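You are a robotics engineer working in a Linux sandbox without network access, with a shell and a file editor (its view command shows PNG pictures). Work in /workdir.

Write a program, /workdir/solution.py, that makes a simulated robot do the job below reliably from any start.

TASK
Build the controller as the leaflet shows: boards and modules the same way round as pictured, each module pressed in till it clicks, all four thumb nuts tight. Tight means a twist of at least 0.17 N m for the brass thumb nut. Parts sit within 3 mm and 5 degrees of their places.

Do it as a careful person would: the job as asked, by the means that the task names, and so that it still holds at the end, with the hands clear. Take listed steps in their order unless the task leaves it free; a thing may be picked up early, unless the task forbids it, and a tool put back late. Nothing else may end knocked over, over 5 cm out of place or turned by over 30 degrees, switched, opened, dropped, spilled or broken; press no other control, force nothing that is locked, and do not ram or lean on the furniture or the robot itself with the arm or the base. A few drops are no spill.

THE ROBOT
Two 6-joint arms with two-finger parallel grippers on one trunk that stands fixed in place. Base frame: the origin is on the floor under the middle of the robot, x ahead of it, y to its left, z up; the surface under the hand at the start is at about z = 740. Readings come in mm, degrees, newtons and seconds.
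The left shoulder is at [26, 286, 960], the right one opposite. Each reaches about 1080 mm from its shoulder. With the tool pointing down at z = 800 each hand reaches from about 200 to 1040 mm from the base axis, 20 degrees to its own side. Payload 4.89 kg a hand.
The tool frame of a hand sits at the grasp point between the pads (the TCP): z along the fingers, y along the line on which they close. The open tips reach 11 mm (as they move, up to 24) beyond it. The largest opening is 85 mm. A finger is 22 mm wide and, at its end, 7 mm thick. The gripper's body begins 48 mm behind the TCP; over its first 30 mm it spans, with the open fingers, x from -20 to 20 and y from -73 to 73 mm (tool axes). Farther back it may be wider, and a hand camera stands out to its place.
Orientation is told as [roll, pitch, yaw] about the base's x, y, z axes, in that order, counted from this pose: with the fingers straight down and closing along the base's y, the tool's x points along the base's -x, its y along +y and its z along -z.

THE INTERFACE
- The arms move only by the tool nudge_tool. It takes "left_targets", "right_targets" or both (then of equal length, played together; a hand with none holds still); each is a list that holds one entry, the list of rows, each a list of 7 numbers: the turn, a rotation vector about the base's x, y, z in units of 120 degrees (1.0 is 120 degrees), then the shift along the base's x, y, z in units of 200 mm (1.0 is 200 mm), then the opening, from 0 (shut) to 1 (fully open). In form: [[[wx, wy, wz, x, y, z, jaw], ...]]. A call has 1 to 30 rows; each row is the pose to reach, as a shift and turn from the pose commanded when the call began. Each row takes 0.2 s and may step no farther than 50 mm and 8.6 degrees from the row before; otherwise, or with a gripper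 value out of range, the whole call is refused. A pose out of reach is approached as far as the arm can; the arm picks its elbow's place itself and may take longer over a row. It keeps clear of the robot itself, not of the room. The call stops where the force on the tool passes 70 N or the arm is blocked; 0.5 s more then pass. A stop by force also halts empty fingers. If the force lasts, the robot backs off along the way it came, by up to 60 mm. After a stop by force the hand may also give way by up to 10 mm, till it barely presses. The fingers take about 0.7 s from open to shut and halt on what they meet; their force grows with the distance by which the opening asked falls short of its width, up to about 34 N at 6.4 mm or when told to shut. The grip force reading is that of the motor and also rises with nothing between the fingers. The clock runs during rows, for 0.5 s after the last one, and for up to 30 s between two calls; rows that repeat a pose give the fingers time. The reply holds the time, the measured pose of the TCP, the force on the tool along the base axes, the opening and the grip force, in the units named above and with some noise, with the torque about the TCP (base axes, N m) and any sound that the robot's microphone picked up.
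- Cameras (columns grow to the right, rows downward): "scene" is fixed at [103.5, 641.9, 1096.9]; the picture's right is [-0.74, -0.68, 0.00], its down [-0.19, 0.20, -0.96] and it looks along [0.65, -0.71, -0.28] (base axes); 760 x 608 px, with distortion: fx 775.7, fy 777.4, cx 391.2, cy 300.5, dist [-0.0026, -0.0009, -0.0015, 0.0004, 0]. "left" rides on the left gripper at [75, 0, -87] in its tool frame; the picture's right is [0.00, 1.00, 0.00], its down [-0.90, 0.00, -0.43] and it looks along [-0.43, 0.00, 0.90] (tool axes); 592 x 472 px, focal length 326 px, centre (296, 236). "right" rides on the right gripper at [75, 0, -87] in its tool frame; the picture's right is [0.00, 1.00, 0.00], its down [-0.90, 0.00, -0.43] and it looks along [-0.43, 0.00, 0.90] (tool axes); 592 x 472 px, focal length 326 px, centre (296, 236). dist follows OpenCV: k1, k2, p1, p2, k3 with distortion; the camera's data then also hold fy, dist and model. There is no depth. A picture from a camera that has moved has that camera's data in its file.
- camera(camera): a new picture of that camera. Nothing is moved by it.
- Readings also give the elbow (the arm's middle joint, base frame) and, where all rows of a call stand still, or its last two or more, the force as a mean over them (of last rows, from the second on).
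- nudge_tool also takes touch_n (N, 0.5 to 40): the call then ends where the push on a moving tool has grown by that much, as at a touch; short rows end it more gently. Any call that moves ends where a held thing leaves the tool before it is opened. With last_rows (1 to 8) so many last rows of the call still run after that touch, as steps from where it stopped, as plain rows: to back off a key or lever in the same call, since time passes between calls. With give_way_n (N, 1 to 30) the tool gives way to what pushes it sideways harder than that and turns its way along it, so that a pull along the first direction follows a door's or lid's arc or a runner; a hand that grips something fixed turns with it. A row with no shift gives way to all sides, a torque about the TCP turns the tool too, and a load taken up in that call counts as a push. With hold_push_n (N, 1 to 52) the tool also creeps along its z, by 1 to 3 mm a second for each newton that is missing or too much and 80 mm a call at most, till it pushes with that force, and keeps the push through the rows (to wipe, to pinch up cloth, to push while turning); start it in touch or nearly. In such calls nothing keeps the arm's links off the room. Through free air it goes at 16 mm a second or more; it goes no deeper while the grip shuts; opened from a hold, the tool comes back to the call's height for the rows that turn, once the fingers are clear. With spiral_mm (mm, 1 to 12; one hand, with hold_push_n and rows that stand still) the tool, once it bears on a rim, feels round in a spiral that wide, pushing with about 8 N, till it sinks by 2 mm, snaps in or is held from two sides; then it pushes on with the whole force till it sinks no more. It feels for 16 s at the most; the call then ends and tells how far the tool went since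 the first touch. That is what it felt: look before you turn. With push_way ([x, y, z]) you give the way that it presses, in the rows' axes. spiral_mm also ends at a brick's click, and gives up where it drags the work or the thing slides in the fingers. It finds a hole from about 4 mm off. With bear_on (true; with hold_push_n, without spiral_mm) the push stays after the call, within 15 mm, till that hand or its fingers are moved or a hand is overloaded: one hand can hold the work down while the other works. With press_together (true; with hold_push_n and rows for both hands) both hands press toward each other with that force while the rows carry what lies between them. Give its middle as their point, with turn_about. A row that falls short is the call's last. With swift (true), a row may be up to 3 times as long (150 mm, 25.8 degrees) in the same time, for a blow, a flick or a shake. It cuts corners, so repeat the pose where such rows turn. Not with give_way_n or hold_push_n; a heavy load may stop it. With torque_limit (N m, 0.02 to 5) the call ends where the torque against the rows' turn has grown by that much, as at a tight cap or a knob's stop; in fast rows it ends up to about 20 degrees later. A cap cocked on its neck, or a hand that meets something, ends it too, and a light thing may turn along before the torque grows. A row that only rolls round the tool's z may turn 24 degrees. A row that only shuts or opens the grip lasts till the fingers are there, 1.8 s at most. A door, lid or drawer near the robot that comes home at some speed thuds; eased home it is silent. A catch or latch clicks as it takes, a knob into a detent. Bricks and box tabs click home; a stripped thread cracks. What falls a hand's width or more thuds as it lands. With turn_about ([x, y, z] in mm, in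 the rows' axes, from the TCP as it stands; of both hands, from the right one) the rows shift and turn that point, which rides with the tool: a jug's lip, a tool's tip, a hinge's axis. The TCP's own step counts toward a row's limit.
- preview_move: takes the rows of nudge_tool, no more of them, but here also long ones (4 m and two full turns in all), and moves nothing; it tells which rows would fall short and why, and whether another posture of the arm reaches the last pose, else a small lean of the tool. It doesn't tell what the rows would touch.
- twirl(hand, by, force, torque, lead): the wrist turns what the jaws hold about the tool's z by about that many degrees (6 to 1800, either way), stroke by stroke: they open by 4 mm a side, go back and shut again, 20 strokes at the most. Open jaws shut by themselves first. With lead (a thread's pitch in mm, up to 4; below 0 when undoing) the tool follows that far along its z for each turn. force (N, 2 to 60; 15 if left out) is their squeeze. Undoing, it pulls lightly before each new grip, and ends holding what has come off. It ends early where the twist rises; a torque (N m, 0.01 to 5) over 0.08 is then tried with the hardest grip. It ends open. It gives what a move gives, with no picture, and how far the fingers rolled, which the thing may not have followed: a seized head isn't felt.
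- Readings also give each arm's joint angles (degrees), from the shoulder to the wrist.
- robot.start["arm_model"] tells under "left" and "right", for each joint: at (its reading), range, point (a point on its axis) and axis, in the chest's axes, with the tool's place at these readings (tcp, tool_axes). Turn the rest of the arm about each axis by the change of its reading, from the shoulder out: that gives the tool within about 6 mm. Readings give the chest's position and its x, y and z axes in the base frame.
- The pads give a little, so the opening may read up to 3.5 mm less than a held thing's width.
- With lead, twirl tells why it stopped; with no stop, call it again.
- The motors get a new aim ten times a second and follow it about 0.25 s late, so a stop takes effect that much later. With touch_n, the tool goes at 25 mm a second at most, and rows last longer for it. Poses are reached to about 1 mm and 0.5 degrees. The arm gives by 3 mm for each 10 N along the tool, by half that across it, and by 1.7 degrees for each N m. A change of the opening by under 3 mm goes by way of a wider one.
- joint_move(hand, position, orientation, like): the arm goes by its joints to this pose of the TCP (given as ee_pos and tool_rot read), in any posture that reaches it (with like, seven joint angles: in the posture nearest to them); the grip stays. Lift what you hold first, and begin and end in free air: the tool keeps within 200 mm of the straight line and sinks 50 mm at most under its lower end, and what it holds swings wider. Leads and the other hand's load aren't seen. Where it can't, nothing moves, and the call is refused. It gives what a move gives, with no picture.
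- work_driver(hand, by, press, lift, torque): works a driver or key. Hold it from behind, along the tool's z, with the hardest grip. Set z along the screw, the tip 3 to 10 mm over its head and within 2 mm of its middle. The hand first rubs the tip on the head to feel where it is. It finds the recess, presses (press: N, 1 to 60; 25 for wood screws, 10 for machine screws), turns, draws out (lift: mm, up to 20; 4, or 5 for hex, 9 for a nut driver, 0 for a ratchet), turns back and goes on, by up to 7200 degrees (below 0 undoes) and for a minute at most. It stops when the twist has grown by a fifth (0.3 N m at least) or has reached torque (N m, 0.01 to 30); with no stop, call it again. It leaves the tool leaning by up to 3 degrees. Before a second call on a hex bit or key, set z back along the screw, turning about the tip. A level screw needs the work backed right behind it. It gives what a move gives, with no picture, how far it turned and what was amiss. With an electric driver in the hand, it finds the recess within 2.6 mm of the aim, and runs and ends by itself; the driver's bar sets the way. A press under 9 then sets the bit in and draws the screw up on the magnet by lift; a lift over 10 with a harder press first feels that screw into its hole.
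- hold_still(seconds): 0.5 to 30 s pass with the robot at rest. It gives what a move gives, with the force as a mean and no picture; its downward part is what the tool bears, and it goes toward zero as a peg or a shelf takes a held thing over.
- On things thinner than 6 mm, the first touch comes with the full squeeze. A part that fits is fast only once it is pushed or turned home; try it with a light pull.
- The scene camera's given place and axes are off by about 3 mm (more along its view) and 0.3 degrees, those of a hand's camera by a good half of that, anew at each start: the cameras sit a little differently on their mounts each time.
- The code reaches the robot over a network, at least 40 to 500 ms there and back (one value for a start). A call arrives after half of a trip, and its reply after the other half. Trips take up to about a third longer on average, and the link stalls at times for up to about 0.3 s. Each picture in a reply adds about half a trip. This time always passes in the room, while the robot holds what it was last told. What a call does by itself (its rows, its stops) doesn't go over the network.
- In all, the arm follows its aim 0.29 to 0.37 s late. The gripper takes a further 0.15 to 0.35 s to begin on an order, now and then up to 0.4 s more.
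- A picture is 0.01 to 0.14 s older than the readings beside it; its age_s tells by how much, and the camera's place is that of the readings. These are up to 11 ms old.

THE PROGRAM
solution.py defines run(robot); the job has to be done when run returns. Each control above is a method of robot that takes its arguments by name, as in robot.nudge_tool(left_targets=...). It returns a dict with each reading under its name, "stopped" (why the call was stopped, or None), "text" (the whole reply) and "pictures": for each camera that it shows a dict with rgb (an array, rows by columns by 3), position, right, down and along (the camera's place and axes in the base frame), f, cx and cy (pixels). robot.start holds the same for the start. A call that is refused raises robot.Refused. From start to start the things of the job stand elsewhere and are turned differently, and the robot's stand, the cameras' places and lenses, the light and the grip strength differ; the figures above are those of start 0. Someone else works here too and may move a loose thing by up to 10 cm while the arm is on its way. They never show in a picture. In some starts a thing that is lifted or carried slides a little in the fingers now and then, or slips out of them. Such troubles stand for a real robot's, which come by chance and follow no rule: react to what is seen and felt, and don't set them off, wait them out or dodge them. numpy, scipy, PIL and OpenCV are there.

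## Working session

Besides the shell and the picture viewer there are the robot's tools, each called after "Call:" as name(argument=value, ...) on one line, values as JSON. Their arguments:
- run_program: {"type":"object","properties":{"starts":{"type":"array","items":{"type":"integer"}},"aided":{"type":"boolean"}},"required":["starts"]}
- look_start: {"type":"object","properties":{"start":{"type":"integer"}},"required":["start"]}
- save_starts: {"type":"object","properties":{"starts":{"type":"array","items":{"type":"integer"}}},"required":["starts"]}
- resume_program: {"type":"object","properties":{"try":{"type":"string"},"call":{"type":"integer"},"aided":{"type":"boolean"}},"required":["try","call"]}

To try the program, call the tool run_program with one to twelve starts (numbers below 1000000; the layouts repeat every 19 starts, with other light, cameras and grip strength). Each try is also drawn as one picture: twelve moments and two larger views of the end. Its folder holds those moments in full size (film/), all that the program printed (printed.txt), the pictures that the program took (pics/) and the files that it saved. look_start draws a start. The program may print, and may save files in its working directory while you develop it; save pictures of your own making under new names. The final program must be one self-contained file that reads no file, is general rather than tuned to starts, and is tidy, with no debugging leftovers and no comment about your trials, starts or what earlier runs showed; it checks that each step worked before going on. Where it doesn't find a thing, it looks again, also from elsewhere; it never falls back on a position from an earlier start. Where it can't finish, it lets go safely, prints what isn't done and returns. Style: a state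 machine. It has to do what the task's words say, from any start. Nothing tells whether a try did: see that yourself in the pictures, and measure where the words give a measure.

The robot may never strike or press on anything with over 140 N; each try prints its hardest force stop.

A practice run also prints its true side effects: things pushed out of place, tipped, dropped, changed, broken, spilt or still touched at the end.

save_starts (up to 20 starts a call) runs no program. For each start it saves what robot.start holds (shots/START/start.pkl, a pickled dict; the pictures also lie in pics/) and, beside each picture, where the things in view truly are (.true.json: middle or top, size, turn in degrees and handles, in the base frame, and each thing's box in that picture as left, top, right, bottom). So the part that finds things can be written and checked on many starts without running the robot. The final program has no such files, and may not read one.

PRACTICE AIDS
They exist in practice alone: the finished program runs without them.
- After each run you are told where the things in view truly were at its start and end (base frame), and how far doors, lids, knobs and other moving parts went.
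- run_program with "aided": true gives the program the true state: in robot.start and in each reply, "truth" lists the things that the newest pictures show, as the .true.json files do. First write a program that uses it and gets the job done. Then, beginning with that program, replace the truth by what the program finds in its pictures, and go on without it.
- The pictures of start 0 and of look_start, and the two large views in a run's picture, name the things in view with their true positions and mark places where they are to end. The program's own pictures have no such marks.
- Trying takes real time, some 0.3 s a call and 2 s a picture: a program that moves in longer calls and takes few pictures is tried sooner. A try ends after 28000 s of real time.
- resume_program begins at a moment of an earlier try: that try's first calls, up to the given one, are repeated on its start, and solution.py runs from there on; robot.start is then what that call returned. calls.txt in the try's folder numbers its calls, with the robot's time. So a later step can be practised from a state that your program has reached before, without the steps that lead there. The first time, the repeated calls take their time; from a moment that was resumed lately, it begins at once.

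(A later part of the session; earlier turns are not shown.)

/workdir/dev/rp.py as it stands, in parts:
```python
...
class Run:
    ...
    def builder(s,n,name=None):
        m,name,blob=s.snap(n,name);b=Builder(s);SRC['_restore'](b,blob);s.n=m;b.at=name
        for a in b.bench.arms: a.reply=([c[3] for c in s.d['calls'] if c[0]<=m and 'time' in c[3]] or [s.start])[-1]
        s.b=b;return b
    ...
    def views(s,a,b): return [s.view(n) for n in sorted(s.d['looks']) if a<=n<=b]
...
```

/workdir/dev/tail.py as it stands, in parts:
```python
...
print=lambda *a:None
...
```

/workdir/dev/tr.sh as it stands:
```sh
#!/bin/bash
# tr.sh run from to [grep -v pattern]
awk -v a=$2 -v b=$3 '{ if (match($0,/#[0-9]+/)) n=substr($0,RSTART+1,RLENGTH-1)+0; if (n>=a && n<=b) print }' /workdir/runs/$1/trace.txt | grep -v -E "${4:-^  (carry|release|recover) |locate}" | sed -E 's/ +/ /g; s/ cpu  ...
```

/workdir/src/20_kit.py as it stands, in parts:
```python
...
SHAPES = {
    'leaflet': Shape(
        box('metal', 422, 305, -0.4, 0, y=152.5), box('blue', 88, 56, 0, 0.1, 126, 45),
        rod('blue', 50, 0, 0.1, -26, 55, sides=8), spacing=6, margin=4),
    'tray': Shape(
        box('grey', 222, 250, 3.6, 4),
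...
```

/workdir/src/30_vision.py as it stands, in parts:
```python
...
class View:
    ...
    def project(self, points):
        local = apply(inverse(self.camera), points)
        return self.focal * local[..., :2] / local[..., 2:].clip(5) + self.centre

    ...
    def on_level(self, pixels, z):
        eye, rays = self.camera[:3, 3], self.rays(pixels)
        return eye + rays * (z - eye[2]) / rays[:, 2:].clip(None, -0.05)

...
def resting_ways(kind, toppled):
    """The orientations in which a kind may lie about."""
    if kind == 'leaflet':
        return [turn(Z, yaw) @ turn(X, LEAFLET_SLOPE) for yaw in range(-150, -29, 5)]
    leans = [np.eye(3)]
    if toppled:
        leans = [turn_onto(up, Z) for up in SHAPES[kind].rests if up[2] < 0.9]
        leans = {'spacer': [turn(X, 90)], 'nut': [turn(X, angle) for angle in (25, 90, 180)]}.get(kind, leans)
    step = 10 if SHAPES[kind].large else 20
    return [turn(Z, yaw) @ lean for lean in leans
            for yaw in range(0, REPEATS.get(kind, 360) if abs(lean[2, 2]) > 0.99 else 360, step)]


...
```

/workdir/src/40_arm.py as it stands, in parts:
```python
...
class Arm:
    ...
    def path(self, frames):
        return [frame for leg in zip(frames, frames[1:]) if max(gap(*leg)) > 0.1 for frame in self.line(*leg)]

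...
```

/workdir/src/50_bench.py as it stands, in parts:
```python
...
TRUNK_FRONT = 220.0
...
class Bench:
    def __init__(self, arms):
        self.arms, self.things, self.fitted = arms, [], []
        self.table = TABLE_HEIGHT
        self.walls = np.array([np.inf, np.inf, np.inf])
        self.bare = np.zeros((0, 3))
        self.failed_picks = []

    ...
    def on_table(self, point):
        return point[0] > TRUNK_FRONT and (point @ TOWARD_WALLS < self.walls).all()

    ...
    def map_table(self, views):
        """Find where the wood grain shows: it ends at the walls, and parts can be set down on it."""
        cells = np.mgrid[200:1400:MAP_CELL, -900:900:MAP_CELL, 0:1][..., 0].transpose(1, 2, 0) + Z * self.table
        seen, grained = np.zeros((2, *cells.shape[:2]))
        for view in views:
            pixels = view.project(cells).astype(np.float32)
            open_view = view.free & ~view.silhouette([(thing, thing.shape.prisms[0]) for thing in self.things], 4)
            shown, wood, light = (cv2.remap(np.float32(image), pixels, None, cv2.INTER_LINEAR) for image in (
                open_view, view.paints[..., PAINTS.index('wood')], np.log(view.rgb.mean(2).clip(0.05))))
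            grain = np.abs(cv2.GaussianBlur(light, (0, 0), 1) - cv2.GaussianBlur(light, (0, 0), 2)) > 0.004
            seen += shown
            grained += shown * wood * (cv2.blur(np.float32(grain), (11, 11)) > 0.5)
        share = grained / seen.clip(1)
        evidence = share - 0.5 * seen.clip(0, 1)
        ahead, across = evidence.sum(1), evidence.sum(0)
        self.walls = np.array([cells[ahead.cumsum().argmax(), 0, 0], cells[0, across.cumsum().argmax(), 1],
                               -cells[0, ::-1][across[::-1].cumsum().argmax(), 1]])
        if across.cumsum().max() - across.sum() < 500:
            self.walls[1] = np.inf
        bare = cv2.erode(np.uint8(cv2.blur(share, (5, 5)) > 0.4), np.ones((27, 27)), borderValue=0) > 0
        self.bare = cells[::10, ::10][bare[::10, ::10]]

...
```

```bash
cd /workdir && cat src/60_plan.py; cat build.sh
```

```text
# ---------------------------------------------------------------------------
# Planning how a part gets from where it lies to where it belongs
# ---------------------------------------------------------------------------

HOVER = 38.0
RELEASE_PLAY = 6.0
# A nut is set on with the wrist wound back, so that the first stroke takes the thread.
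NUT_START_ROLL = -140.0


class Plan:
    """How an arm takes a part from its start to a goal. The grasp is the tool's pose in the part's frame."""

    def __init__(self, cost, arm, part, start, goal, grasp, width, opening, final):
        self.cost, self.arm, self.part, self.start, self.goal, self.final = cost, arm, part, start, goal, final
        self.grasp, self.width, self.opening = grasp, width, opening
        self.pick = start @ grasp
        self.hover = backed_off(self.pick, 2 * HOVER if part.shape.large else HOVER)

    def turn_back(self):
        self.goal, self.final = self.start, False


def repeats(kind):
    """The moves after which a part is the same again."""
    return [pose(axes=turn(Z, angle)) for angle in range(0, 360, max(30, REPEATS.get(kind, 360)))]


def readings_of(part):
    """The poses that a part may equally be said to have. A lying spacer has no top end."""
    poses = [part.pose]
    if part.kind == 'spacer' and tilt(part.pose) > 45:
        poses.append(turned_about(part.pose, part.middle, turn(part.pose[:3, 0], 180)))
    return [where @ repeat for where in poses for repeat in repeats(part.kind)]


def grasps(grips, pitches):
    """Tool poses in the frame of an upright part, as (cost, pose, width)."""
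    for (rank, (axis, width, tips)), flip, pitch in itertools.product(enumerate(grips), (0, 180), pitches):
        axes = tool_axes(90 * axis[0] + flip, pitch)
        yield 2.0 * rank, pose(tips + 6 * Z + axes[:, 2] * (6 - tip_reach(width)), axes), width


def pad_contact(points, shift, depth):
    """How many points each pad meets at least with its tip there, and where along y the two pads halt."""
    outside = np.maximum(np.abs(points[:, 0] - shift) - 11, points[:, 2] - depth)
    near, covered = points[outside < 1, 1], points[outside < -0.5, 1]
    ends = near.min(initial=0), near.max(initial=0)
    return min((np.abs(covered - end) < 0.8).sum() for end in ends), ends


def turning_grasps(part, ups):
    """Grasps that cover the most of a part's sides and keep off the table, whichever of these directions is up."""
    shape, ups = part.shape, np.array(ups)
    narrowest = shape.size * (0.97 if part.kind in REPEATS else 0.75)
    for axis, flip, pitch in itertools.product((X, Y), (0, 180), range(-180, 180, 9)):
        axes = tool_axes(90 * axis[0] + flip, pitch)
        aside, across, along = (ups @ axes).T
        if along.max() > -0.5 or np.abs(across).max() > 0.3:
            continue
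        points, shifts = (shape.points - shape.middle) @ axes, np.arange(-20, 20, 0.5)
        floors = (((shape.corners - shape.middle) @ ups.T).min(0) + 1.5
                  + 11 * np.abs(aside) + (axis @ shape.size / 2 + 14) * np.abs(across))
        depths = ((floors - shifts[:, None] * aside) / along).min(1).clip(None, points[:, 2].min() + 28)
        shift, depth = max(zip(shifts, depths), key=lambda tip: pad_contact(points, *tip)[0] + 0.3 * tip[1])
        count, (low, high) = pad_contact(points, shift, depth)
        if count >= 3 and high - low > axis @ narrowest:
            place = shape.middle + axes @ [shift, (low + high) / 2, depth - tip_reach(high - low)]
            yield 20 / np.sqrt(count), pose(place, axes), high - low


def awkwardness(bench, arm, tool, width, opening, cloud, roll=0.0):
    """What it costs to have the hand there with the jaws between these openings; infinite if it cannot be."""
    boxes = np.r_[hand_boxes(width)[:2], hand_boxes(opening)]
    fingers = bench.clearance(arm, tool, boxes, cloud)
    if fingers < 1 or bench.clearance(arm, backed_off(tool, HOVER + 10), boxes, cloud) < 1:
        return np.inf
    body = min(box_distance(boxes[-4:], apply(inverse(tool), cloud)),
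               apply(tool, box_corners(boxes[-4:]))[:, 2].min() - bench.table)
    joints, winding = arm.posture(tool)
    if body < 8 or bench.elbow_room(arm, tool, joints[1:]) < 20:
        return np.inf
    return 12 / fingers + 40 / body + ((winding - roll) / (40 if roll else 110)) ** 2


def plans(bench, part, starts, options, goals, final=False):
    """The ways to take a part from one of its starts to one of the goals, those with the easiest pick first."""
    cloud, picks = bench.cloud(part), []
    roll = NUT_START_ROLL if final and part.kind == 'nut' else 0.0
    for (cost, grasp, width), arm in itertools.product(options, bench.arms):
        ways = [(cost + awkwardness(bench, arm, start @ grasp, width, width + play, cloud) + 30 / play
                 + np.dot(gap(start @ grasp, arm.aim), (1 / 250, 1 / 80))
                 + 6 * sum(max(gap(start @ grasp, tool)) < 8 for tool in bench.failed_picks),
                 arm, start, grasp, width, width + play) for start in starts for play in (14, 7)]
        picks.append(min(ways, key=lambda way: way[0]))
    for (cost, arm, start, grasp, width, opening), goal in itertools.product(
            sorted(picks, key=lambda pick: pick[0]), goals):
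        if cost < np.inf:
            cost += awkwardness(bench, arm, goal @ grasp, width, width + RELEASE_PLAY, cloud, roll)
        if cost < np.inf and arm.posture(at_height(goal @ grasp, bench.table + 150)):
            yield Plan(cost, arm, part, start, goal, grasp, width, opening, final)


def spare_places(bench, part, up):
    """Poses on the bare table between the arms, with that direction of the part pointing up."""
    cloud = bench.cloud(part)[::4, :2]
    spots = [spot for spot in bench.bare if np.linalg.norm(cloud - spot[:2], axis=1).min() > 45 + part.shape.radius]
    between = np.mean([bench.parking(arm)[:3, 3] for arm in bench.arms], axis=0) + 120 * X
    height = bench.table - (part.shape.corners @ up).min()
    return [at_height(pose(spot, turn(Z, yaw) @ turn_onto(up, Z)), height) for yaw in range(0, 360, 30)
            for spot in sorted(spots, key=lambda spot: np.linalg.norm(spot - between))[:9:4]]


def turnings(bench, part, ups):
    """Ways to set the part down on the bare table with one of these directions up."""
    for up in ups:
        places = spare_places(bench, part, up)
        for start in readings_of(part):
            options = turning_grasps(part, (start[2, :3], up))
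            yield from itertools.islice(plans(bench, part, [start], options, places), 50)


def choices(bench, part, seat):
    """Lists of plans, each worse than the one before: straight to the seat, then by way of the table."""
    grips, starts, leaning = GRIPS[part.kind], readings_of(part), tilt(part.pose)
    seats = [seat @ repeat for repeat in repeats(part.kind)]
    upright, small = leaning < (40 if part.shape.large else 8), not part.shape.large
    yield upright and plans(bench, part, starts, grasps(grips, (0,)), seats, True)
    yield upright and part.kind != 'nut' and plans(bench, part, starts, grasps(grips, (-18, 18)), seats, True)
    yield leaning < 45 and plans(bench, part, starts, grasps(grips, (0, -18, 18, -36, 36)),
                                 spare_places(bench, part, Z))
    yield small and turnings(bench, part, [Z])
    yield small and turnings(bench, part, [up for up in (X, -X, Y, -Y) if np.max(part.shape.rests @ up) > 0.94])
    yield small and turnings(bench, part, [part.nearest_rest])


def leads_on(bench, plan, seat, rank):
    """Whether the part, once at the plan's goal, has a choice of a better rank."""
    part, before = plan.part, plan.part.pose
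    part.pose = plan.goal
    better = any(any(options or ()) for options in itertools.islice(choices(bench, part, seat), rank))
    part.pose = before
    return better


def best_plan(bench, parts, seat):
    """The easiest way to bring one of the parts to the seat, or else to a better place on the table."""
    for rank, options in enumerate(zip(*[choices(bench, part, seat) for part in parts])):
        found = [plan for some in options for plan in itertools.islice(some or (), 150)]
        while found:
            best = min(found, key=lambda plan: plan.cost)
            if best.final or leads_on(bench, best, seat, rank):
                return best
            found = [plan for plan in found if plan.goal is not best.goal]
    return None


#!/bin/bash
# build.sh [final] | [STOP]
cd /workdir; cat src/*.py > solution.py
if [ "$1" != final ]; then cat dev/tail.py >> solution.py; [ -n "$1" ] && echo "_STOP=$1" >> solution.py; fi
python -c "import ast;ast.parse(open('solution.py').read())" && wc -l solution.py
```

```bash
cd /workdir && cat src/70_builder.py
```

```text
# ---------------------------------------------------------------------------
# The state machine
# ---------------------------------------------------------------------------

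OVERVIEWS = {'left': np.array([520.0, 120.0, 1080.0]), 'right': np.array([520.0, -330.0, 1080.0])}
CALIBRATION_TURNS = ((120, 15), (60, 0), (0, -20), (0, 15), (-65, 15), (-130, 0))
PRESS_FORCE = 17.0
NUT_PITCH = 0.8
# How far a nut that has just taken the thread is above its seat.
NUT_RUN = 3.7
# The twist asked for in one round after another (N m). A weak grip slips before the highest.
NUT_TORQUES = (0.25, 0.25, 0.25, 0.23, 0.21, 0.19)
MAX_SETBACKS = 12


class Builder:
    """Each state is a method that does its work, checks it, and gives the next state."""

    def __init__(self, robot):
        self.robot = robot
        self.bench = Bench([Arm(robot, 'left'), Arm(robot, 'right')])
        self.uncalibrated = list(self.bench.arms)
        self.steps = list(STEPS)
        self.plan = None
        self.last_seen = None
        self.placed = False
        self.setbacks = self.misses = self.sweeps = 0

    def run(self):
        state = self.decide
        while state:
            try:
                state = state()
            except (Trouble, self.robot.Refused) as trouble:
                print(f'Setback in {state.__name__}: {trouble}')
                self.setbacks += 1
                state = None if self.setbacks > MAX_SETBACKS + 6 else self.recover
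        print('Not done: ' + ', '.join(step[0] for step in self.steps) if self.steps else 'The controller is built.')

    @property
    def kind(self):
        return self.steps[0][0]

    @property
    def support(self):
        return self.bench.all(self.steps[0][1])[0]

    @property
    def seat(self):
        return self.support.pose @ pose(self.steps[0][2])

    @property
    def entry(self):
        """How far above its seat the part meets the socket's rim or the stud's tip."""
        return (STUD_TIP if self.support.kind == 'base' else SOCKET_RIM) - self.steps[0][2][2]

    @property
    def fitting(self):
        """The state that gets this step's part onto its seat."""
        if self.support.kind != 'base':
            return self.press_in
        return self.start_nut if self.kind == 'nut' else self.slide_on

    @property
    def arm(self):
        return self.plan.arm

    @property
    def height(self):
        """How far the held part is above its goal."""
        return (self.arm.tool @ self.arm.hold - self.plan.goal)[2, 3]

    def holding_at(self, height):
        """The tool's pose that holds the part so far above its goal."""
        return shifted(self.plan.goal, height * Z) @ inverse(self.arm.hold)

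    def decide(self):
        if self.setbacks > MAX_SETBACKS or not self.steps:
            return self.finish
        if not self.bench.fitted:
            return self.survey
        if self.uncalibrated:
            return self.calibrate
        if self.plan and self.arm.load:
            return self.carry
        if self.placed:
            return self.check
        if self.last_seen is not None:
            return self.look_nearby
        return self.approach if self.sweeps and self.bench.loose(self.kind) else self.sweep

    def survey(self):
        """From high up, find the base, what stands in the way, and the walls."""
        bench, views = self.bench, []
        for offset in ((0, 0, 0), (-50, 90, -20), (60, -50, -50)):
            for arm, pitch in itertools.product(bench.arms, (5, -25)):
                arm.move(pose(OVERVIEWS[arm.side] + offset, tool_axes(0, pitch)), opening=WIDE_OPEN, dwell=1)
                views.append(arm.look())
            bench.search(views, FIXTURES)
            if bench.all('base') and bench.all('leaflet'):
                break
        if not bench.all('base'):
            raise Trouble('the base is not to be seen')
        bench.map_table(views)
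        bench.search(views, ('power board', 'logic board'))
        bench.fitted = bench.all('base')
        return self.decide

    def calibrate(self):
        """Seen from several sides, the base tells how a camera sits on its hand."""
        bench, arm, base, views = self.bench, self.uncalibrated[0], self.bench.fitted[0], []
        bench.make_way_for(arm)
        for yaw, pitch in CALIBRATION_TURNS:
            like = pose(axes=tool_axes(yaw * np.sign(arm.shoulder[1]), pitch))
            views.append(bench.look_at(arm, base.pose[:3, 3] + 15 * Z, 225, like=like))
        fit(base, views, LEVEL, search=(16, 12, 10))
        fit(base, views, LEVEL, search=WIDE_SEARCH, calibrate=True)
        if abs(base.pose[2, 3] - bench.table) < 2.5:
            base.pose = at_height(base.pose, bench.table)
            fit(base, views, STANDING, search=FINE_SEARCH, calibrate=True)
        if min(Match(base, [view]).edges for view in views) < 0.6:
            arm.mount_error[:] = np.eye(4)
            bench.forget(bench.fitted.pop())
            raise Trouble('the views of the base do not agree')
        bench.table = base.pose[2, 3]
        self.uncalibrated.remove(arm)
        return self.decide

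    def sweep(self):
        """Look over the whole table for the parts that are lacking, each time from other places."""
        bench = self.bench
        stagger, distance = ((0, 330), (0.5, 280), (0.25, 240), (0.75, 300))[self.sweeps % 4]
        self.sweeps += 1
        rows = np.arange(250 - 140 * stagger - bench.walls[2], 450, 0.85 * distance)
        columns = np.arange(bench.walls[0] - 160 + 100 * stagger, 380 - 100 * stagger, -0.6 * distance)
        views = []
        for index, y in enumerate(rows):
            arm = bench.nearest_arm(Y * y)
            bench.make_way_for(arm)
            for x in columns[::1 if index % 2 else -1]:
                like = pose(axes=tool_axes(-80 * stagger * np.sign(arm.shoulder[1]), 8))
                with contextlib.suppress(NoWay):
                    views.append(bench.look_at(arm, np.array([x, y, bench.table]), distance, like=like))
        for tray in bench.all('tray'):
            tray.pose = at_height(tray.pose, bench.table)
            fit(tray, views, STANDING, bench.besides(tray), WIDE_SEARCH)
        bench.search(views)
        if not bench.loose(self.kind):
            raise Trouble(f'no {self.kind} is to be seen')
        return self.decide

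    def look_nearby(self):
        """Look from two sides for a part that has left its place or the hand."""
        bench, point, views = self.bench, self.last_seen * [1, 1, 0] + self.bench.table * Z, []
        arm, self.last_seen = bench.nearest_arm(point), None
        bench.make_way_for(arm)
        for distance in (300, 240):
            other_eye = views[0].camera[:3, 3] if views else None
            views.append(bench.look_at(arm, point, distance, unlike=other_eye))
        bench.update(views, [self.kind])
        if bench.lacking(self.kind) > 0:
            on_the_seat, match = bench.refitted(Thing(self.kind, self.seat), views, LOOSE, WIDE_SEARCH)
            bench.things += [on_the_seat] if match.good else []
        return self.decide

    def approach(self):
        """Choose a part and a grasp, go there, and measure the part from two sides."""
        bench = self.bench
        at_the_seat = [part for part in bench.loose(self.kind) if np.linalg.norm((part.pose - self.seat)[:2, 3]) < 40]
        plan = self.plan = self.choose(at_the_seat or bench.loose(self.kind))
        bench.make_way_for(plan.arm)
        bench.failed_picks.append(plan.pick)
        views = [bench.look_at(plan.arm, plan.part.middle, 170 + plan.part.shape.radius, plan.opening,
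                               like=plan.hover, unlike=apply(plan.hover, CAMERA_PLACE))]
        bench.update(views)
        part = None
        if plan.part in bench.things:
            bench.go(plan.arm, plan.hover, plan.opening)
            part = bench.measure(plan.part, views + [plan.arm.look()])
        if part is None:
            self.last_seen = plan.part.middle if bench.lacking(self.kind) else None
            raise Trouble(f'the {self.kind} is no longer where it was')
        bench.failed_picks.pop()
        self.plan = self.choose([part])
        if self.plan.final and self.is_set_on(part):
            self.placed = True
            return self.check
        if self.arm is not plan.arm or (np.array(gap(self.plan.hover, plan.hover)) > (25, 35)).any():
            raise Trouble(f'the {self.kind} lies otherwise than it seemed')
        return self.grasp

    def is_set_on(self, part):
        """Whether the part is on its seat already, so that it must not be lifted."""
        offset = inverse(self.seat) @ part.pose
        return (np.hypot(*offset[:2, 3]) < 3 and abs(wrap(heading(offset), REPEATS.get(self.kind, 360))) <= 30
                and offset[2, 3] < (3 if self.fitting == self.slide_on else self.entry + 2))

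    def choose(self, parts):
        """The best plan for one of the parts. Where there is none, they are to be looked at again."""
        plan = best_plan(self.bench, parts, self.seat)
        if plan is None:
            self.lose(parts[0])
            raise Trouble(f'no hand can get at the {self.kind}')
        return plan

    def lose(self, part):
        self.bench.forget(part)
        self.last_seen, self.placed = part.middle, False

    def grasp(self):
        plan, arm = self.plan, self.arm
        arm.jaw = plan.opening
        arm.settle(backed_off(plan.pick, HOVER - 10))
        arm.move(backed_off(arm.aim, 10 - HOVER), step=5, dwell=1, touch_n=5)
        self.bench.failed_picks.append(plan.pick)
        if gap(arm.tool, plan.pick)[0] > 3:
            raise Trouble('the fingers met something on their way down')
        arm.set_jaws(0)
        if not -4 < arm.opening - plan.width < 2:
            raise Trouble(f'the fingers did not shut on the {self.kind}')
        self.bench.failed_picks.pop()
        missed_by = (inverse(arm.tool) @ plan.pick)[:3, 3] * [1, 0, 1]
        arm.load, arm.hold = plan.part, shifted(inverse(plan.grasp), missed_by)
        self.misses = 0
        for either in self.bench.arms:
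            either.clicked = False
        arm.move(backed_off(arm.aim, HOVER), step=20)
        return self.carry

    def carry(self):
        """Bring the part over its goal, and measure the goal and how the part lies in the hand."""
        bench, plan, arm = self.bench, self.plan, self.arm
        if not plan.final:
            bench.go(arm, self.holding_at(20))
            self.measure_hold(arm.look())
            arm.settle(self.holding_at(6))
            return self.set_down
        above = self.holding_at(self.entry + 25)
        between = (self.support.pose + plan.goal)[:3, 3] / 2
        views = [bench.look_at(arm, between, 280 if plan.part.shape.large else 240, like=above)]
        self.follow_controller(views)
        bench.go(arm, self.holding_at(self.entry + 25))
        views.append(arm.look())
        self.measure_hold(views[-1])
        if self.follow_controller(views) > 4:
            raise Trouble('the controller has moved')
        arm.settle(self.holding_at(self.entry + 4))
        return self.fitting

    def measure_hold(self, view):
        arm, part = self.arm, self.arm.load
        if not arm.holds(self.plan.width):
            raise Trouble(f'the {self.kind} has left the hand')
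        held, tried = part.pose, []
        slack = BOARD_IN_HAND if part.shape.large else PART_IN_HAND
        for slid in (0, 4, 8):
            part.pose = shifted(held, -slid * Z)
            fit(part, [view], slack, pivot=backed_off(arm.tool, -18))
            tried.append((Match(part, [view]).edges - 0.01 * slid, part.pose))
        edges, part.pose = max(tried, key=lambda entry: entry[0])
        if part.shape.large and edges < 0.45 and self.plan.final:
            self.plan.turn_back()
            raise Trouble(f'the {self.kind} is not held as it should be')
        if part.shape.large or (np.array(gap(held, part.pose)) > (2.5, 4)).any():
            arm.hold = inverse(arm.tool) @ part.pose

    def follow_controller(self, views):
        """Find the controller in the views and keep the goal on it. Gives how far the goal has moved."""
        before = self.plan.goal
        self.plan.goal = self.bench.locate(self.support, views, self.arm) @ before
        return gap(before, self.plan.goal)[0]

    def press_in(self):
        """Push the module into its socket till it clicks, or as far as the grip allows."""
        arm = self.arm
        arm.push(PRESS_FORCE)
        if not arm.clicked and self.height > self.entry / 2:
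            arm.feel_for_hole(PRESS_FORCE)
        if not arm.clicked and self.height > self.entry - 1.5:
            self.miss(f'the {self.kind} did not enter its socket')
        return self.release

    def slide_on(self):
        """Ease a board or a spacer over the tips of the studs, and lower it till it rests."""
        arm = self.arm
        arm.move(shifted(arm.aim, -9 * Z), step=1.5, dwell=2)
        if arm.force[2] > 4:
            arm.feel_for_hole(8)
        for _ in range(3):
            if 1.5 < self.height < self.entry - 2:
                arm.move(shifted(arm.aim, -Z * (self.height + 3)), step=5, touch_n=10)
        if self.height > 3.5:
            self.miss(f'the {self.kind} did not go down the studs')
        return self.release

    def start_nut(self):
        """Set the nut on its stud and take the thread with one long stroke."""
        arm = self.arm
        arm.move(shifted(arm.aim, -7 * Z), step=1.5, dwell=2)
        arm.push(6)
        if self.height > self.entry - 0.5 or self.misses:
            arm.feel_for_hole(8)
            arm.push(6)
        start, axis = arm.aim, (arm.aim @ arm.hold)[:3, 3]
        stroke = np.arange(8, min(290, WRIST_LIMIT - arm.posture(start)[1]), 8)
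        jammed = arm.play([(shifted(turned_about(start, axis, turn(Z, -angle)), -Z * NUT_PITCH * angle / 360), 0)
                           for angle in stroke], torque_limit=0.15)
        if jammed:
            arm.move(start)
        if not arm.is_held_back():
            self.miss('the nut did not take the thread')
        arm.hold = inverse(arm.tool) @ at_height(arm.tool @ arm.hold, self.seat[2, 3] + NUT_RUN)
        return self.release

    def miss(self, what):
        """Lift the part off for another try."""
        self.arm.move(at_height(self.arm.aim, self.holding_at(self.entry + 25)[2, 3]), step=15)
        raise Trouble(what)

    def set_down(self):
        """Lower the part till it touches what is under it."""
        self.setbacks += 1
        self.arm.move(shifted(self.arm.aim, -Z * (self.height + 10)), step=2, touch_n=3)
        return self.release

    def release(self):
        arm, plan = self.arm, self.plan
        plan.part.pose = arm.tool @ arm.hold
        arm.ease_off()
        arm.set_jaws(plan.width + RELEASE_PLAY)
        arm.load, self.placed = None, plan.final
        arm.move(backed_off(arm.aim, HOVER), step=20, dwell=1)
        return self.decide

    def check(self):
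        """See that the part sits where it belongs, if need be from a second side."""
        bench, part = self.bench, self.plan.part
        view = bench.look_at(self.arm, part.middle, 240) if part.shape.large else self.arm.look()
        if not (self.is_seated(view)
                or self.is_seated(bench.look_at(self.arm, part.middle, 220, unlike=view.camera[:3, 3]))):
            self.lose(part)
            raise Trouble(f'the {self.kind} is not at its place')
        if self.fitting == self.press_in and not any(arm.clicked for arm in bench.arms):
            return self.press_home
        return self.tighten if self.kind == 'nut' else self.tick_off

    def is_seated(self, view):
        bench, part = self.bench, self.plan.part
        if not part.shape.large:
            self.follow_controller([view])
        part.pose = at_height(self.plan.goal, (part.pose if self.kind == 'nut' else self.seat)[2, 3])
        seen, match = bench.refitted(part, [view])
        part.pose = seen.pose
        if part.shape.large:
            base, base_match = bench.refitted(self.support, [view], search=WIDE_SEARCH)
            if base_match.looks > 0.05 and base_match.edges > 0.65:
                bench.shift_controller(base.pose @ inverse(self.support.pose))
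        return match.confirms and np.linalg.norm((part.pose - self.seat)[:2, 3]) < 3

    def press_home(self):
        """Press on the module's top with the shut fingertips till it clicks."""
        arm, part = self.arm, self.plan.part
        top = pose(apply(part.pose, Z * part.shape.size[2]), (self.plan.goal @ self.plan.grasp)[:3, :3])
        self.bench.go(arm, backed_off(top, tip_reach(0) + 20), arm.jaw)
        arm.set_jaws(0)
        arm.settle(backed_off(top, tip_reach(0) + 3))
        arm.push(2 * PRESS_FORCE)
        arm.move(backed_off(top, tip_reach(0) + 20), step=10)
        if not arm.clicked:
            self.lose(part)
            raise Trouble(f'the {self.kind} does not click')
        return self.tick_off

    def tighten(self):
        """Run the nut down its stud till the twist has risen to the torque."""
        arm, nut = self.arm, self.plan.part
        _, grasp, width = next(grasps(GRIPS['nut'], (0,)))
        tool = pose(apply(nut.pose, grasp[:3, 3]), TOOL_DOWN)
        tool = pose(tool[:3, 3], tool_axes(arm.posture(tool)[1] + 60))
        self.bench.go(arm, backed_off(tool, HOVER), width + RELEASE_PLAY + 4)
        for torque in NUT_TORQUES:
            arm.settle(tool)
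            reply = arm.twirl(by=1080, torque=torque, lead=NUT_PITCH)
            if not arm.holds(width):
                self.lose(nut)
                raise Trouble('the fingers did not shut on the nut')
            gap_left = max(0, (nut.pose - self.seat)[2, 3] - NUT_PITCH * reply['fingers rolled'] / 360)
            nut.pose = at_height(nut.pose, self.seat[2, 3] + gap_left)
            if 'torque' in str(reply['stopped']) and gap_left < 2.5:
                arm.move(backed_off(arm.aim, HOVER), step=20)
                return self.tick_off
            tool = at_height(pose(arm.tool[:3, 3], tool[:3, :3]), (nut.pose @ grasp)[2, 3])
        raise Trouble('the nut does not get tight')

    def tick_off(self):
        self.bench.fitted.append(self.plan.part)
        self.bench.failed_picks.clear()
        self.steps.pop(0)
        self.setbacks, self.placed = 0, False
        return self.decide

    def recover(self):
        """Get the hand free. Note a part that has slipped out; one that keeps missing is to be grasped anew."""
        if self.plan:
            arm = self.arm
            if arm.load:
                arm.set_jaws(0)
                if not arm.holds(self.plan.width):
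                    self.bench.forget(arm.load)
                    arm.load, self.last_seen = None, arm.tool[:3, 3]
                self.misses += 1
                if self.misses == 3:
                    self.plan.turn_back()
            elif arm.jaw < 2:
                arm.set_jaws(max(arm.opening + RELEASE_PLAY, self.plan.opening))
            if not arm.load and arm.tool[2, 3] < self.bench.table + 120:
                arm.move(backed_off(arm.tool, HOVER), step=20)
        return self.decide

    def finish(self):
        """Put back what is still held, and take the hands away."""
        if self.plan and self.arm.load:
            self.plan.turn_back()
            return self.carry if self.setbacks <= MAX_SETBACKS + 1 else self.set_down
        for arm in self.bench.arms:
            self.bench.make_way_for(arm)
        return None


def run(robot):
    cv2.setNumThreads(1)
    Builder(robot).run()
```

```bash
cd /workdir && export OMP_NUM_THREADS=1 && cat dev/ed.py dev/tproc.py && cat /tmp/t2.py | head -60; ls runs | tail -30
```

```text
import glob
def sub(f,a,b,n=1):
    f=glob.glob(f'/workdir/src/{f}*')[0] if f[0].isdigit() else f
    s=open(f).read(); assert s.count(a)==1 or (n==0 and a in s),(f,s.count(a),a); open(f,'w').write(s.replace(a,b))
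def between(f,a,b,new):
    """replace from the start of a up to (not including) b"""
    f=glob.glob(f'/workdir/src/{f}*')[0] if f[0].isdigit() else f
    s=open(f).read(); assert s.count(a)==1,(f,s.count(a),a); i=s.index(a); j=s.index(b,i+1) if b else len(s); open(f,'w').write(s[:i]+new+s[j:])
from dev.sets import *
WALLS={}
def one(name):
    V,known,table,T=load(name);c=[x for x in T if 'proc' in x['name']][0];P=np.array(c['centre']);C=[];idf=identify
    def id2(*a):
        t=idf(*a);C.append(t);return t
    SRC['identify']=id2;t0=time.process_time()
    F=find({'processor':1},V,known,table,lambda p:220<p[0]<1150 and p[1]>-640);SRC['identify']=idf
    d=lambda t:f'[{"*" if t in F else ""}{np.linalg.norm(t.middle-P):.0f}mm'+(f' y{wrap(heading(t.pose)-c["yaw"]):.0f}' if np.linalg.norm(t.middle-P)<30 else f' {t.middle.round()}')+f' t{tilt(t.pose):.0f} {t.match.paints:.2f},{t.match.edges:.2f},l{t.match.looks:.1f} q{t.match.quality:.2f}]'
    return f'{name} t{c["tilt"]} {time.process_time()-t0:.0f}s n{len(C)} '+' '.join(d(t) for t in C if t)
import multiprocessing as mp
if __name__=='__main__':
    for o in mp.Pool(2).imap(one,sys.argv[1:] or NAMES): print(o)
import sys;sys.path.insert(0,'/workdir')
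from dev.rp import *
r=Run('019_start1024');true=Thing('processor',pickle.load(open('/tmp/p17.pkl','rb')))
idf=SRC['identify'];lk=SRC['likeliest'];last=[]
def lk2(s):
    x=lk(s);sc={id(t):c for c,t in s};top=max(sc.values(),default=1)
    near=[(round(c/top,2),round(gap(t.pose,true.pose)[1])) for c,t in s if gap(t.pose,true.pose)[1]<16]
    last.append((x,[round(gap(t.pose,true.pose)[1]) for t in x],near));return x
def id2(kinds,view,patch,*a):
    last.clear();t0=time.time();x=idf(kinds,view,patch,*a);pl=view.on_level(patch.mean(0),750)[0]
    close=np.linalg.norm(pl-true.middle)<30
    if x or close: print('  ',view.n,pl.round(),len(patch),x and (fmt(x),fm(x.match),round(gap(x.pose,true.pose)[1])),round(time.time()-t0,1))
    if close:
        for T,g,near in last[1:]: print('       near guesses',near,[(g0,round(gap(t.pose,true.pose)[1]),round(t.match.quality,2),round(t.match.score)) for t,g0 in zip(T,g) if g0<30 or t.match.quality>.25])
    return x
SRC['identify']=id2;SRC['likeliest']=lk2
for a,e in ((34,56),(572,612),(612,644),(654,673),(673,705),(705,745)):
    b=r.builder(max(a,56));B=b.bench;B.things=[t for t in B.things if t.kind!='processor']
    V=r.views(a+1,e);t0=time.time();print(a,e);B.search(V,['processor']);print(' =>',[fmt(t) for t in B.all('processor')],time.time()-t0)
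016_start25
016_start27
016_start3
016_start7
017_start20
017_start21
018_start1007
018_start1009
018_start1011
018_start1012
018_start1016
018_start1017
018_start1018
018_start1019
018_start1020
018_start1023
018_start1024
018_start1025
019_start1007
019_start1011
019_start1012
019_start1020
019_start1023
019_start1024
019_start1996
019_start2001
019_start2003
019_start2008
019_start2009
019_start2010
```

```bash
cd /workdir && sed -n 1,145p src/30_vision.py
```

```text
# ---------------------------------------------------------------------------
# Seeing. Things are found by their paints and measured by their edges.
# ---------------------------------------------------------------------------

# The hue of each vivid paint, how far it may stray, and its least saturation.
VIVID = {'red': (-4, 19, 0.09), 'blue': (-143, 19, 0.085), 'green': (145, 38, 0.06), 'purple': (-95, 24, 0.05),
         'yellow': (47, 14, 0.135), 'orange': (30, 24, 0.11), 'gold': (50, 22, 0.085)}
WOOD_TINT = np.array([1.1, 1.04, 0.86])
# How much a matching pixel counts: the dull paints are found all over the room.
PAINT_WEIGHTS = np.array([{'black': 0.6, 'metal': 0.35, 'grey': 0.35, 'silver': 1.5, 'orange': 2}.get(paint, 1)
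                          for paint in PAINTS])
WIDE_SEARCH = (10, 8, 6, 5, 4, 3, 2, 1.5, 1.5)
NARROW_SEARCH = (5, 4, 3, 2, 1.5, 1.5)
FINE_SEARCH = (3, 2, 1.5, 1.5)
# How far a fit may plausibly move a thing: along x, y, z (mm) and about them (degrees).
LEVEL = (10, 10, 5, 0.001, 0.001, 15)
LOOSE = (10, 10, 6, 8, 8, 15)
STANDING = (10, 10, 0.001, 0.001, 0.001, 15)
PART_IN_HAND = (0.001, 1, 3, 0.001, 1, 0.001)
BOARD_IN_HAND = (1, 1, 1, 0.1, 1, 0.1)
MOUNT_SLACK = (1.5, 1.5, 2.5, 0.15, 0.15, 0.15)
# The quality of a match from which on no better one is looked for.
SURE = 0.55


def ramp(value, low, high):
    return np.clip((value - low) / (high - low), 0, 1)


def paint_likeness(rgb):
    """For each pixel and paint, from 0 to 1. The colours are relative to the light around."""
    red, green, blue = cv2.split(rgb)
    light = (red + green + blue) / 3
    saturation, hue = cv2.cartToPolar(red - (green + blue) / 2, 0.866 * (green - blue), angleInDegrees=True)
    saturation /= 3 * light + 0.25
    like = {paint: ramp(np.abs(wrap(hue - middle)), 1.25 * stray, 0.75 * stray)
            * ramp(saturation, 0.75 * least, 1.25 * least) for paint, (middle, stray, least) in VIVID.items()}
    warmth = saturation * np.cos(np.radians(hue - 45))
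    like['black'] = np.maximum(ramp(light, 0.82, 0.55) * ramp(saturation, 0.11, 0.06), ramp(light, 0.48, 0.38))
    like['metal'] = ramp(light, 0.5, 0.75) * ramp(saturation, 0.08, 0.05) * ramp(warmth, 0.05, 0.025)
    like['grey'] = ramp(light, 0.55, 0.75) * ramp(saturation, 0.09, 0.06) * ramp(warmth, 0.005, -0.012)
    ground = cv2.morphologyEx(light, cv2.MORPH_OPEN, np.ones((7, 7)))
    like['solder'] = cv2.dilate(ramp(light - ground, 0.07, 0.18) * ramp(ground, 0.85, 0.65), np.ones((3, 3)))
    like['silver'] = (ramp(light - cv2.erode(light, np.ones((19, 19))), 0.3, 0.5) * ramp(light, 0.7, 0.9)
                      * ramp(saturation, 0.06, 0.035))
    like['wood'] = ramp(warmth, 0.015, 0.03) * ramp(saturation, 0.14, 0.11) * ramp(saturation - warmth, 0.02, 0.01)
    return np.dstack([like[paint] for paint in PAINTS]).astype(np.float16)


class Thing:
    """Something in the room, where it was seen last."""

    def __init__(self, kind, where, shape=None):
        self.kind, self.pose, self.shape = kind, where, shape or SHAPES[kind]
        self.match = None

    @property
    def middle(self):
        return apply(self.pose, self.shape.middle)

    @property
    def bottom(self):
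        return apply(self.pose, self.shape.corners)[:, 2].min()

    @property
    def nearest_rest(self):
        return max(self.shape.rests, key=self.pose[2, :3].dot)

    def hides(self, eye, points):
        return self.shape.cast(apply(inverse(self.pose), eye), (points - eye) @ self.pose[:3, :3])[0] < 0.985


class View:
    """A picture from a hand's camera, evened out for colour cast and light."""

    def __init__(self, picture, hand, mount_error):
        self.hand, self.mount_error = hand, mount_error
        axes = np.column_stack([picture['right'], picture['down'], picture['along']])
        self.given = pose(picture['position'], Rotation.from_matrix(axes).as_matrix())
        self.focal, self.centre = picture['f'], np.array([picture['cx'], picture['cy']]) - 0.5
        self.size = np.array(picture['rgb'].shape[1::-1])
        self.free = ~self.silhouette([(hand, prism) for prism in hand.shape.prisms], 3)
        self.rgb = self.evened(cv2.GaussianBlur(np.asarray(picture['rgb'], np.float32), (0, 0), 0.6))
        self.paints = paint_likeness(self.rgb)

    def evened(self, rgb):
        """The hand is taken for neutral black and the warm part of the room for wood."""
        small, free = rgb[4::8, 4::8], self.free[4::8, 4::8]
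        dark, room = np.percentile(small[~free], 30, axis=0), small[free]
        warmth = (room[:, 0] - room[:, 2]) / (room.sum(1) + 30)
        wood = room[(warmth > 0.02) & (warmth < 0.13) & (room[:, 1] > room[:, 2]) & (room.max(1) < 250)]
        gain = np.ones(3)
        if len(wood) > 0.1 * len(room):
            wood = np.median(wood[wood.sum(1) >= np.median(wood.sum(1))], axis=0)
            gain = (wood.mean() * WOOD_TINT - dark.mean()) / (wood - dark).clip(10)
        light = np.where(free, small.mean(2), np.median(room)).astype(np.uint8)
        light = cv2.GaussianBlur(cv2.medianBlur(light, 19).astype(np.float32), (0, 0), 3).clip(20)
        return (((rgb - dark) * gain + dark.mean()) / cv2.resize(light, self.size)[..., None]).astype(np.float32)

    @property
    def camera(self):
        return self.given @ self.mount_error

    def project(self, points):
        local = apply(inverse(self.camera), points)
        return self.focal * local[..., :2] / local[..., 2:].clip(5) + self.centre

    def rays(self, pixels):
        return np.c_[(np.atleast_2d(pixels) - self.centre) / self.focal,
                     np.ones(len(np.atleast_2d(pixels)))] @ self.camera[:3, :3].T

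    def on_level(self, pixels, z):
        eye, rays = self.camera[:3, 3], self.rays(pixels)
        return eye + rays * (z - eye[2]) / rays[:, 2:].clip(None, -0.05)

    def silhouette(self, prisms, margin):
        """The pixels that (thing, prism) pairs cover."""
        mask = np.zeros(self.size[::-1], np.uint8)
        for thing, prism in prisms:
            outline = self.project(apply(thing.pose, prism.corners)).round().astype(np.int32)
            cv2.fillConvexPoly(mask, cv2.convexHull(outline), 1)
        return cv2.dilate(mask, np.ones((2 * margin + 1,) * 2)) > 0

    def shows(self, points, others=()):
        """Which points are in the picture, and behind neither the hand nor the other things."""
        pixels, eye = self.project(points), self.camera[:3, 3]
        shown = ((pixels > 4) & (pixels < self.size - 5)).all(1)
        ways = unit(points - eye)
        for other in (self.hand, *others):
            middle = other.middle - eye
            behind = shown & (middle @ middle - (ways @ middle) ** 2 < other.shape.radius ** 2)
            if behind.any():
                shown[behind] = ~other.hides(eye, points[behind])
        return shown

    def render(self, thing, stride):
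        """The pixels on a grid that the thing covers, with their paints and their places in the room."""
        outline = self.project(apply(thing.pose, thing.shape.corners)).clip(-100, self.size + 100) // stride
        axes = [np.arange(low, high + 2, dtype=int) * stride for low, high in zip(outline.min(0), outline.max(0))]
        pixels = np.stack(np.meshgrid(*axes), -1).reshape(-1, 2)
        eye, rays = self.camera[:3, 3], self.rays(pixels)
        depth, face = thing.shape.cast(apply(inverse(thing.pose), eye), rays @ thing.pose[:3, :3])
        met = face >= 0
        return pixels[met], thing.shape.paints[face[met]], eye + rays[met] * depth[met, None]
```

```bash
cd /workdir && export OMP_NUM_THREADS=1 && python - <<'E'
from dev.ed import *
sub('30',"    step = 10 if SHAPES[kind].large else 20\n","    step = 10 if SHAPES[kind].size.max() > 40 else 20\n")
E
cat dev/rp.py; dev/tr.sh 019_start1024 0 14
```

```text
"""offline replay helpers: r=Run('009_start0'); b=r.builder(callno); v=r.view(n,b)"""
from dev.geo import *
from dev.data import load_src
import sys,time
SRC=load_src();exec(compile(open('/workdir/dev/tail.py').read(),'/workdir/dev/tail.py','exec'),SRC);SRC.pop('print');globals().update(SRC);cv2.setNumThreads(1)
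COL=np.array([(255,0,0),(0,0,255),(0,170,0),(170,0,200),(255,255,0),(255,120,0),(0,0,0),(200,255,255),(130,130,150),(255,150,200),(0,255,255),(150,110,70),(255,0,255)])
def labels(v):
    p=v.paints.astype(np.float32)*np.r_[[1]*7,.9,.95,.8,1.5,.9,1.1];im=np.where(p.max(2)[...,None]>.4,COL[p.argmax(2)],255);im[~v.free]//=2;return im
def draw(v,things,k=1):
    im=up(v.raw.copy(),k)
    for t in things:
        i,_=t.shape.edges(apply(inverse(t.pose),v.camera[:3,3]));P=apply(t.pose,t.shape.points[i]);uv=((v.project(P[v.shows(P,[o for o in things if o is not t])])+.5)*k).astype(int)
        im[uv[:,1],uv[:,0]]=(0,255,255)
        if t.shape.large or k>2: im[uv[:,1]+1,uv[:,0]]=im[uv[:,1],uv[:,0]+1]=(255,0,255)
    return im
def zoom(v,t,r=40,k=4,things=None):
    u=(v.project(t.middle if hasattr(t,'middle') else np.array(t,float))*k).clip(0,v.size*k-1);return cv2.getRectSubPix(draw(v,things if things is not None else [t],k),(2*r*k,2*r*k),(round(u[0])+.5,round(u[1])+.5))
def fmt(t): return f'{t.kind} {t.middle.round(1)} h{heading(t.pose):.0f} t{tilt(t.pose):.0f}'
def fm(m): return f'({m.paints:.2f},{m.edges:.2f},looks {m.looks:.2f},q {m.quality:.2f},s {m.score:.0f},{m.good})'
class Run:
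    class Refused(Exception): pass
    def __init__(s,name):
        s.dir=sorted(glob.glob(f'/workdir/runs/{name}' if '_' in str(name) else f'/workdir/runs/*_start{name}'))[-1];s.d=pickle.load(open(s.dir+'/rec.pkl','rb'));s.start=s.d['start'];s.calls={c[0]:c for c in s.d['calls']};s.n=0
        s.files=dict(zip(sorted(s.d['looks']),sorted([f for f in glob.glob(s.dir+'/pics/*.png') if int(f.split('/')[-1].split('_')[0])>0],key=lambda f:int(f.split('/')[-1].split('_')[0]))[-len(s.d['looks']):]))
    def pic(s,n):
        f=s.files[n];p=json.load(open(f[:-3]+'json'));p['rgb']=cv2.imread(f)[...,::-1].copy();return p
    def _next(s,name,k):
        s.n+=1;c=s.calls[s.n];assert c[1]==name,(s.n,c[1],name);r=dict(c[3])
        if name=='camera': r['pictures']={k['camera']:s.pic(s.n)}
        return r
    def nudge_tool(s,**k): return s._next('nudge_tool',k)
    def camera(s,**k): return s._next('camera',k)
    def twirl(s,**k): return s._next('twirl',k)
    def snap(s,n,name=None): return [x for x in s.d['snaps'] if x[0]<=n and (name is None or x[1]==name)][-1]
    def builder(s,n,name=None):
        m,name,blob=s.snap(n,name);b=Builder(s);SRC['_restore'](b,blob);s.n=m;b.at=name
        for a in b.bench.arms: a.reply=([c[3] for c in s.d['calls'] if c[0]<=m and 'time' in c[3]] or [s.start])[-1]
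        s.b=b;return b
    def view(s,n):
        side,tool,op=s.d['looks'][n];p=s.pic(n);v=View(p,hand_in_view(tool,op),[a for a in s.b.bench.arms if a.side==side][0].mount_error);v.raw=p['rgb'];v.n=n;return v
    def views(s,a,b): return [s.view(n) for n in sorted(s.d['looks']) if a<=n<=b]
    def truth(s,n): return [(t['name'],t['centre'],t['yaw'],t['tilt']) for t in s.calls[n][3].get('truth',[])]
 survey #0 t=0 walls [1046. 630. 594.] bare 291 leaflet [915.4 72. 877.3] h-92 t60; base [667.1 33.4 779.9] h-89 t0; tray [677.9 -200.3 751.3] h-90 t0; power board [552.8 261.1 770.] h61 t1; logic board [722.4 
 calibrate #8 t=7 table 740.0 base [667.3 33.6 778.8] h-89 t0 err [-0.7 0.6 3.8] yaw -0.0 tilt 0.0/0[array([1.1, -0.4, 1.3]), array([0., 0., 0.])]
```

```bash
cd /workdir && export OMP_NUM_THREADS=1 && python - <<'E'
from dev.ed import *
sub('50',"""        self.walls = np.array([np.inf, np.inf, np.inf])
""","""        self.walls = np.array([np.inf, np.inf, np.inf])
        self.near_edge = TRUNK_FRONT
""")
sub('50',"""        return point[0] > TRUNK_FRONT and""","""        return point[0] > self.near_edge - 20 and""")
sub('50',"""        if across.cumsum().max() - across.sum() < 500:
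""","""        self.near_edge = cells[::-1][ahead[::-1].cumsum().argmax(), 0, 0]
        if across.cumsum().max() - across.sum() < 500:
""")
E
cat > /tmp/t3.py <<'E'
import sys;sys.path.insert(0,'/workdir')
from dev.rp import *
import os
for d in sorted(glob.glob('/workdir/runs/019_*')+glob.glob('/workdir/runs/016_*')):
    try:
        r=Run(os.path.basename(d));b=r.builder(8,'calibrate');V=r.views(0,8);B=b.bench;B.map_table(V);print(os.path.basename(d),len(V),B.walls,B.near_edge, B.walls[0]-B.near_edge,B.bare[:,0].min())
    except Exception as e: print(d,repr(e))
E
python /tmp/t3.py
```

```text
016_start14 4 [1040.  606.  645.] 338.0 702.0 380.0
016_start15 4 [1097.  648.  594.] 338.0 759.0 380.0
016_start19 4 [1046.  630.  594.] 335.0 711.0 380.0
016_start20 4 [1043.  630.  594.] 335.0 708.0 380.0
016_start21 4 [1049.  636.  597.] 335.0 714.0 380.0
016_start22 4 [998. 603. 645.] 335.0 663.0 380.0
016_start25 4 [1094.  645.  594.] 338.0 756.0 380.0
016_start27 4 [1040.  627.  588.] 332.0 708.0 380.0
016_start3 4 [995. 597. 645.] 335.0 660.0 380.0
016_start7 4 [1142.  624.  594.] 335.0 807.0 380.0
019_start1007 4 [1040.  624.  597.] 335.0 705.0 380.0
019_start1011 4 [1142.  627.  597.] 341.0 801.0 380.0
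019_start1012 4 [1142.  654.  594.] 347.0 795.0 380.0
019_start1020 4 [1046.  636.  597.] 335.0 711.0 380.0
019_start1023 4 [1046.  627.  591.] 335.0 711.0 380.0
019_start1024 4 [1046.  630.  594.] 338.0 708.0 380.0
019_start1996 4 [1049.  621.  594.] 338.0 711.0 380.0
019_start2001 4 [1097.  633.  597.] 338.0 759.0 380.0
019_start2003 4 [1043.  633.  594.] 338.0 705.0 380.0
019_start2008 4 [1043.  624.  594.] 338.0 705.0 380.0
019_start2009 4 [1046.  606.  645.] 335.0 711.0 380.0
019_start2010 4 [1094.  636.  594.] 338.0 756.0 380.0
```

```bash
cd /workdir && export OMP_NUM_THREADS=1 && cat > /tmp/t4.py <<'E'
import sys;sys.path.insert(0,'/workdir')
from dev.rp import *
r=Run('019_start1024');b=r.builder(600)
V=r.views(0,8)[:4]+sorted(r.views(572,745),key=lambda v:v.on_level(v.centre,740)[0][0])[:2]
ims=[]
for v in V:
    im=v.raw.copy()
    for x,c in ((335,(255,0,0)),(300,(0,255,0)),(250,(0,0,255)),(200,(255,0,255))):
        P=np.array([[x,y,740.] for y in range(-700,700,10)])
        for u in v.project(P).astype(int):
            if 0<=u[0]<592 and 0<=u[1]<472: cv2.circle(im,tuple(map(int,u)),1,c,-1)
    ims.append(im)
cv2.imwrite('/workdir/v/edge.png',np.vstack([np.hstack(ims[:3]),np.hstack(ims[3:])])[...,::-1])
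E
python /tmp/t4.py
```

```text
(no output)
```

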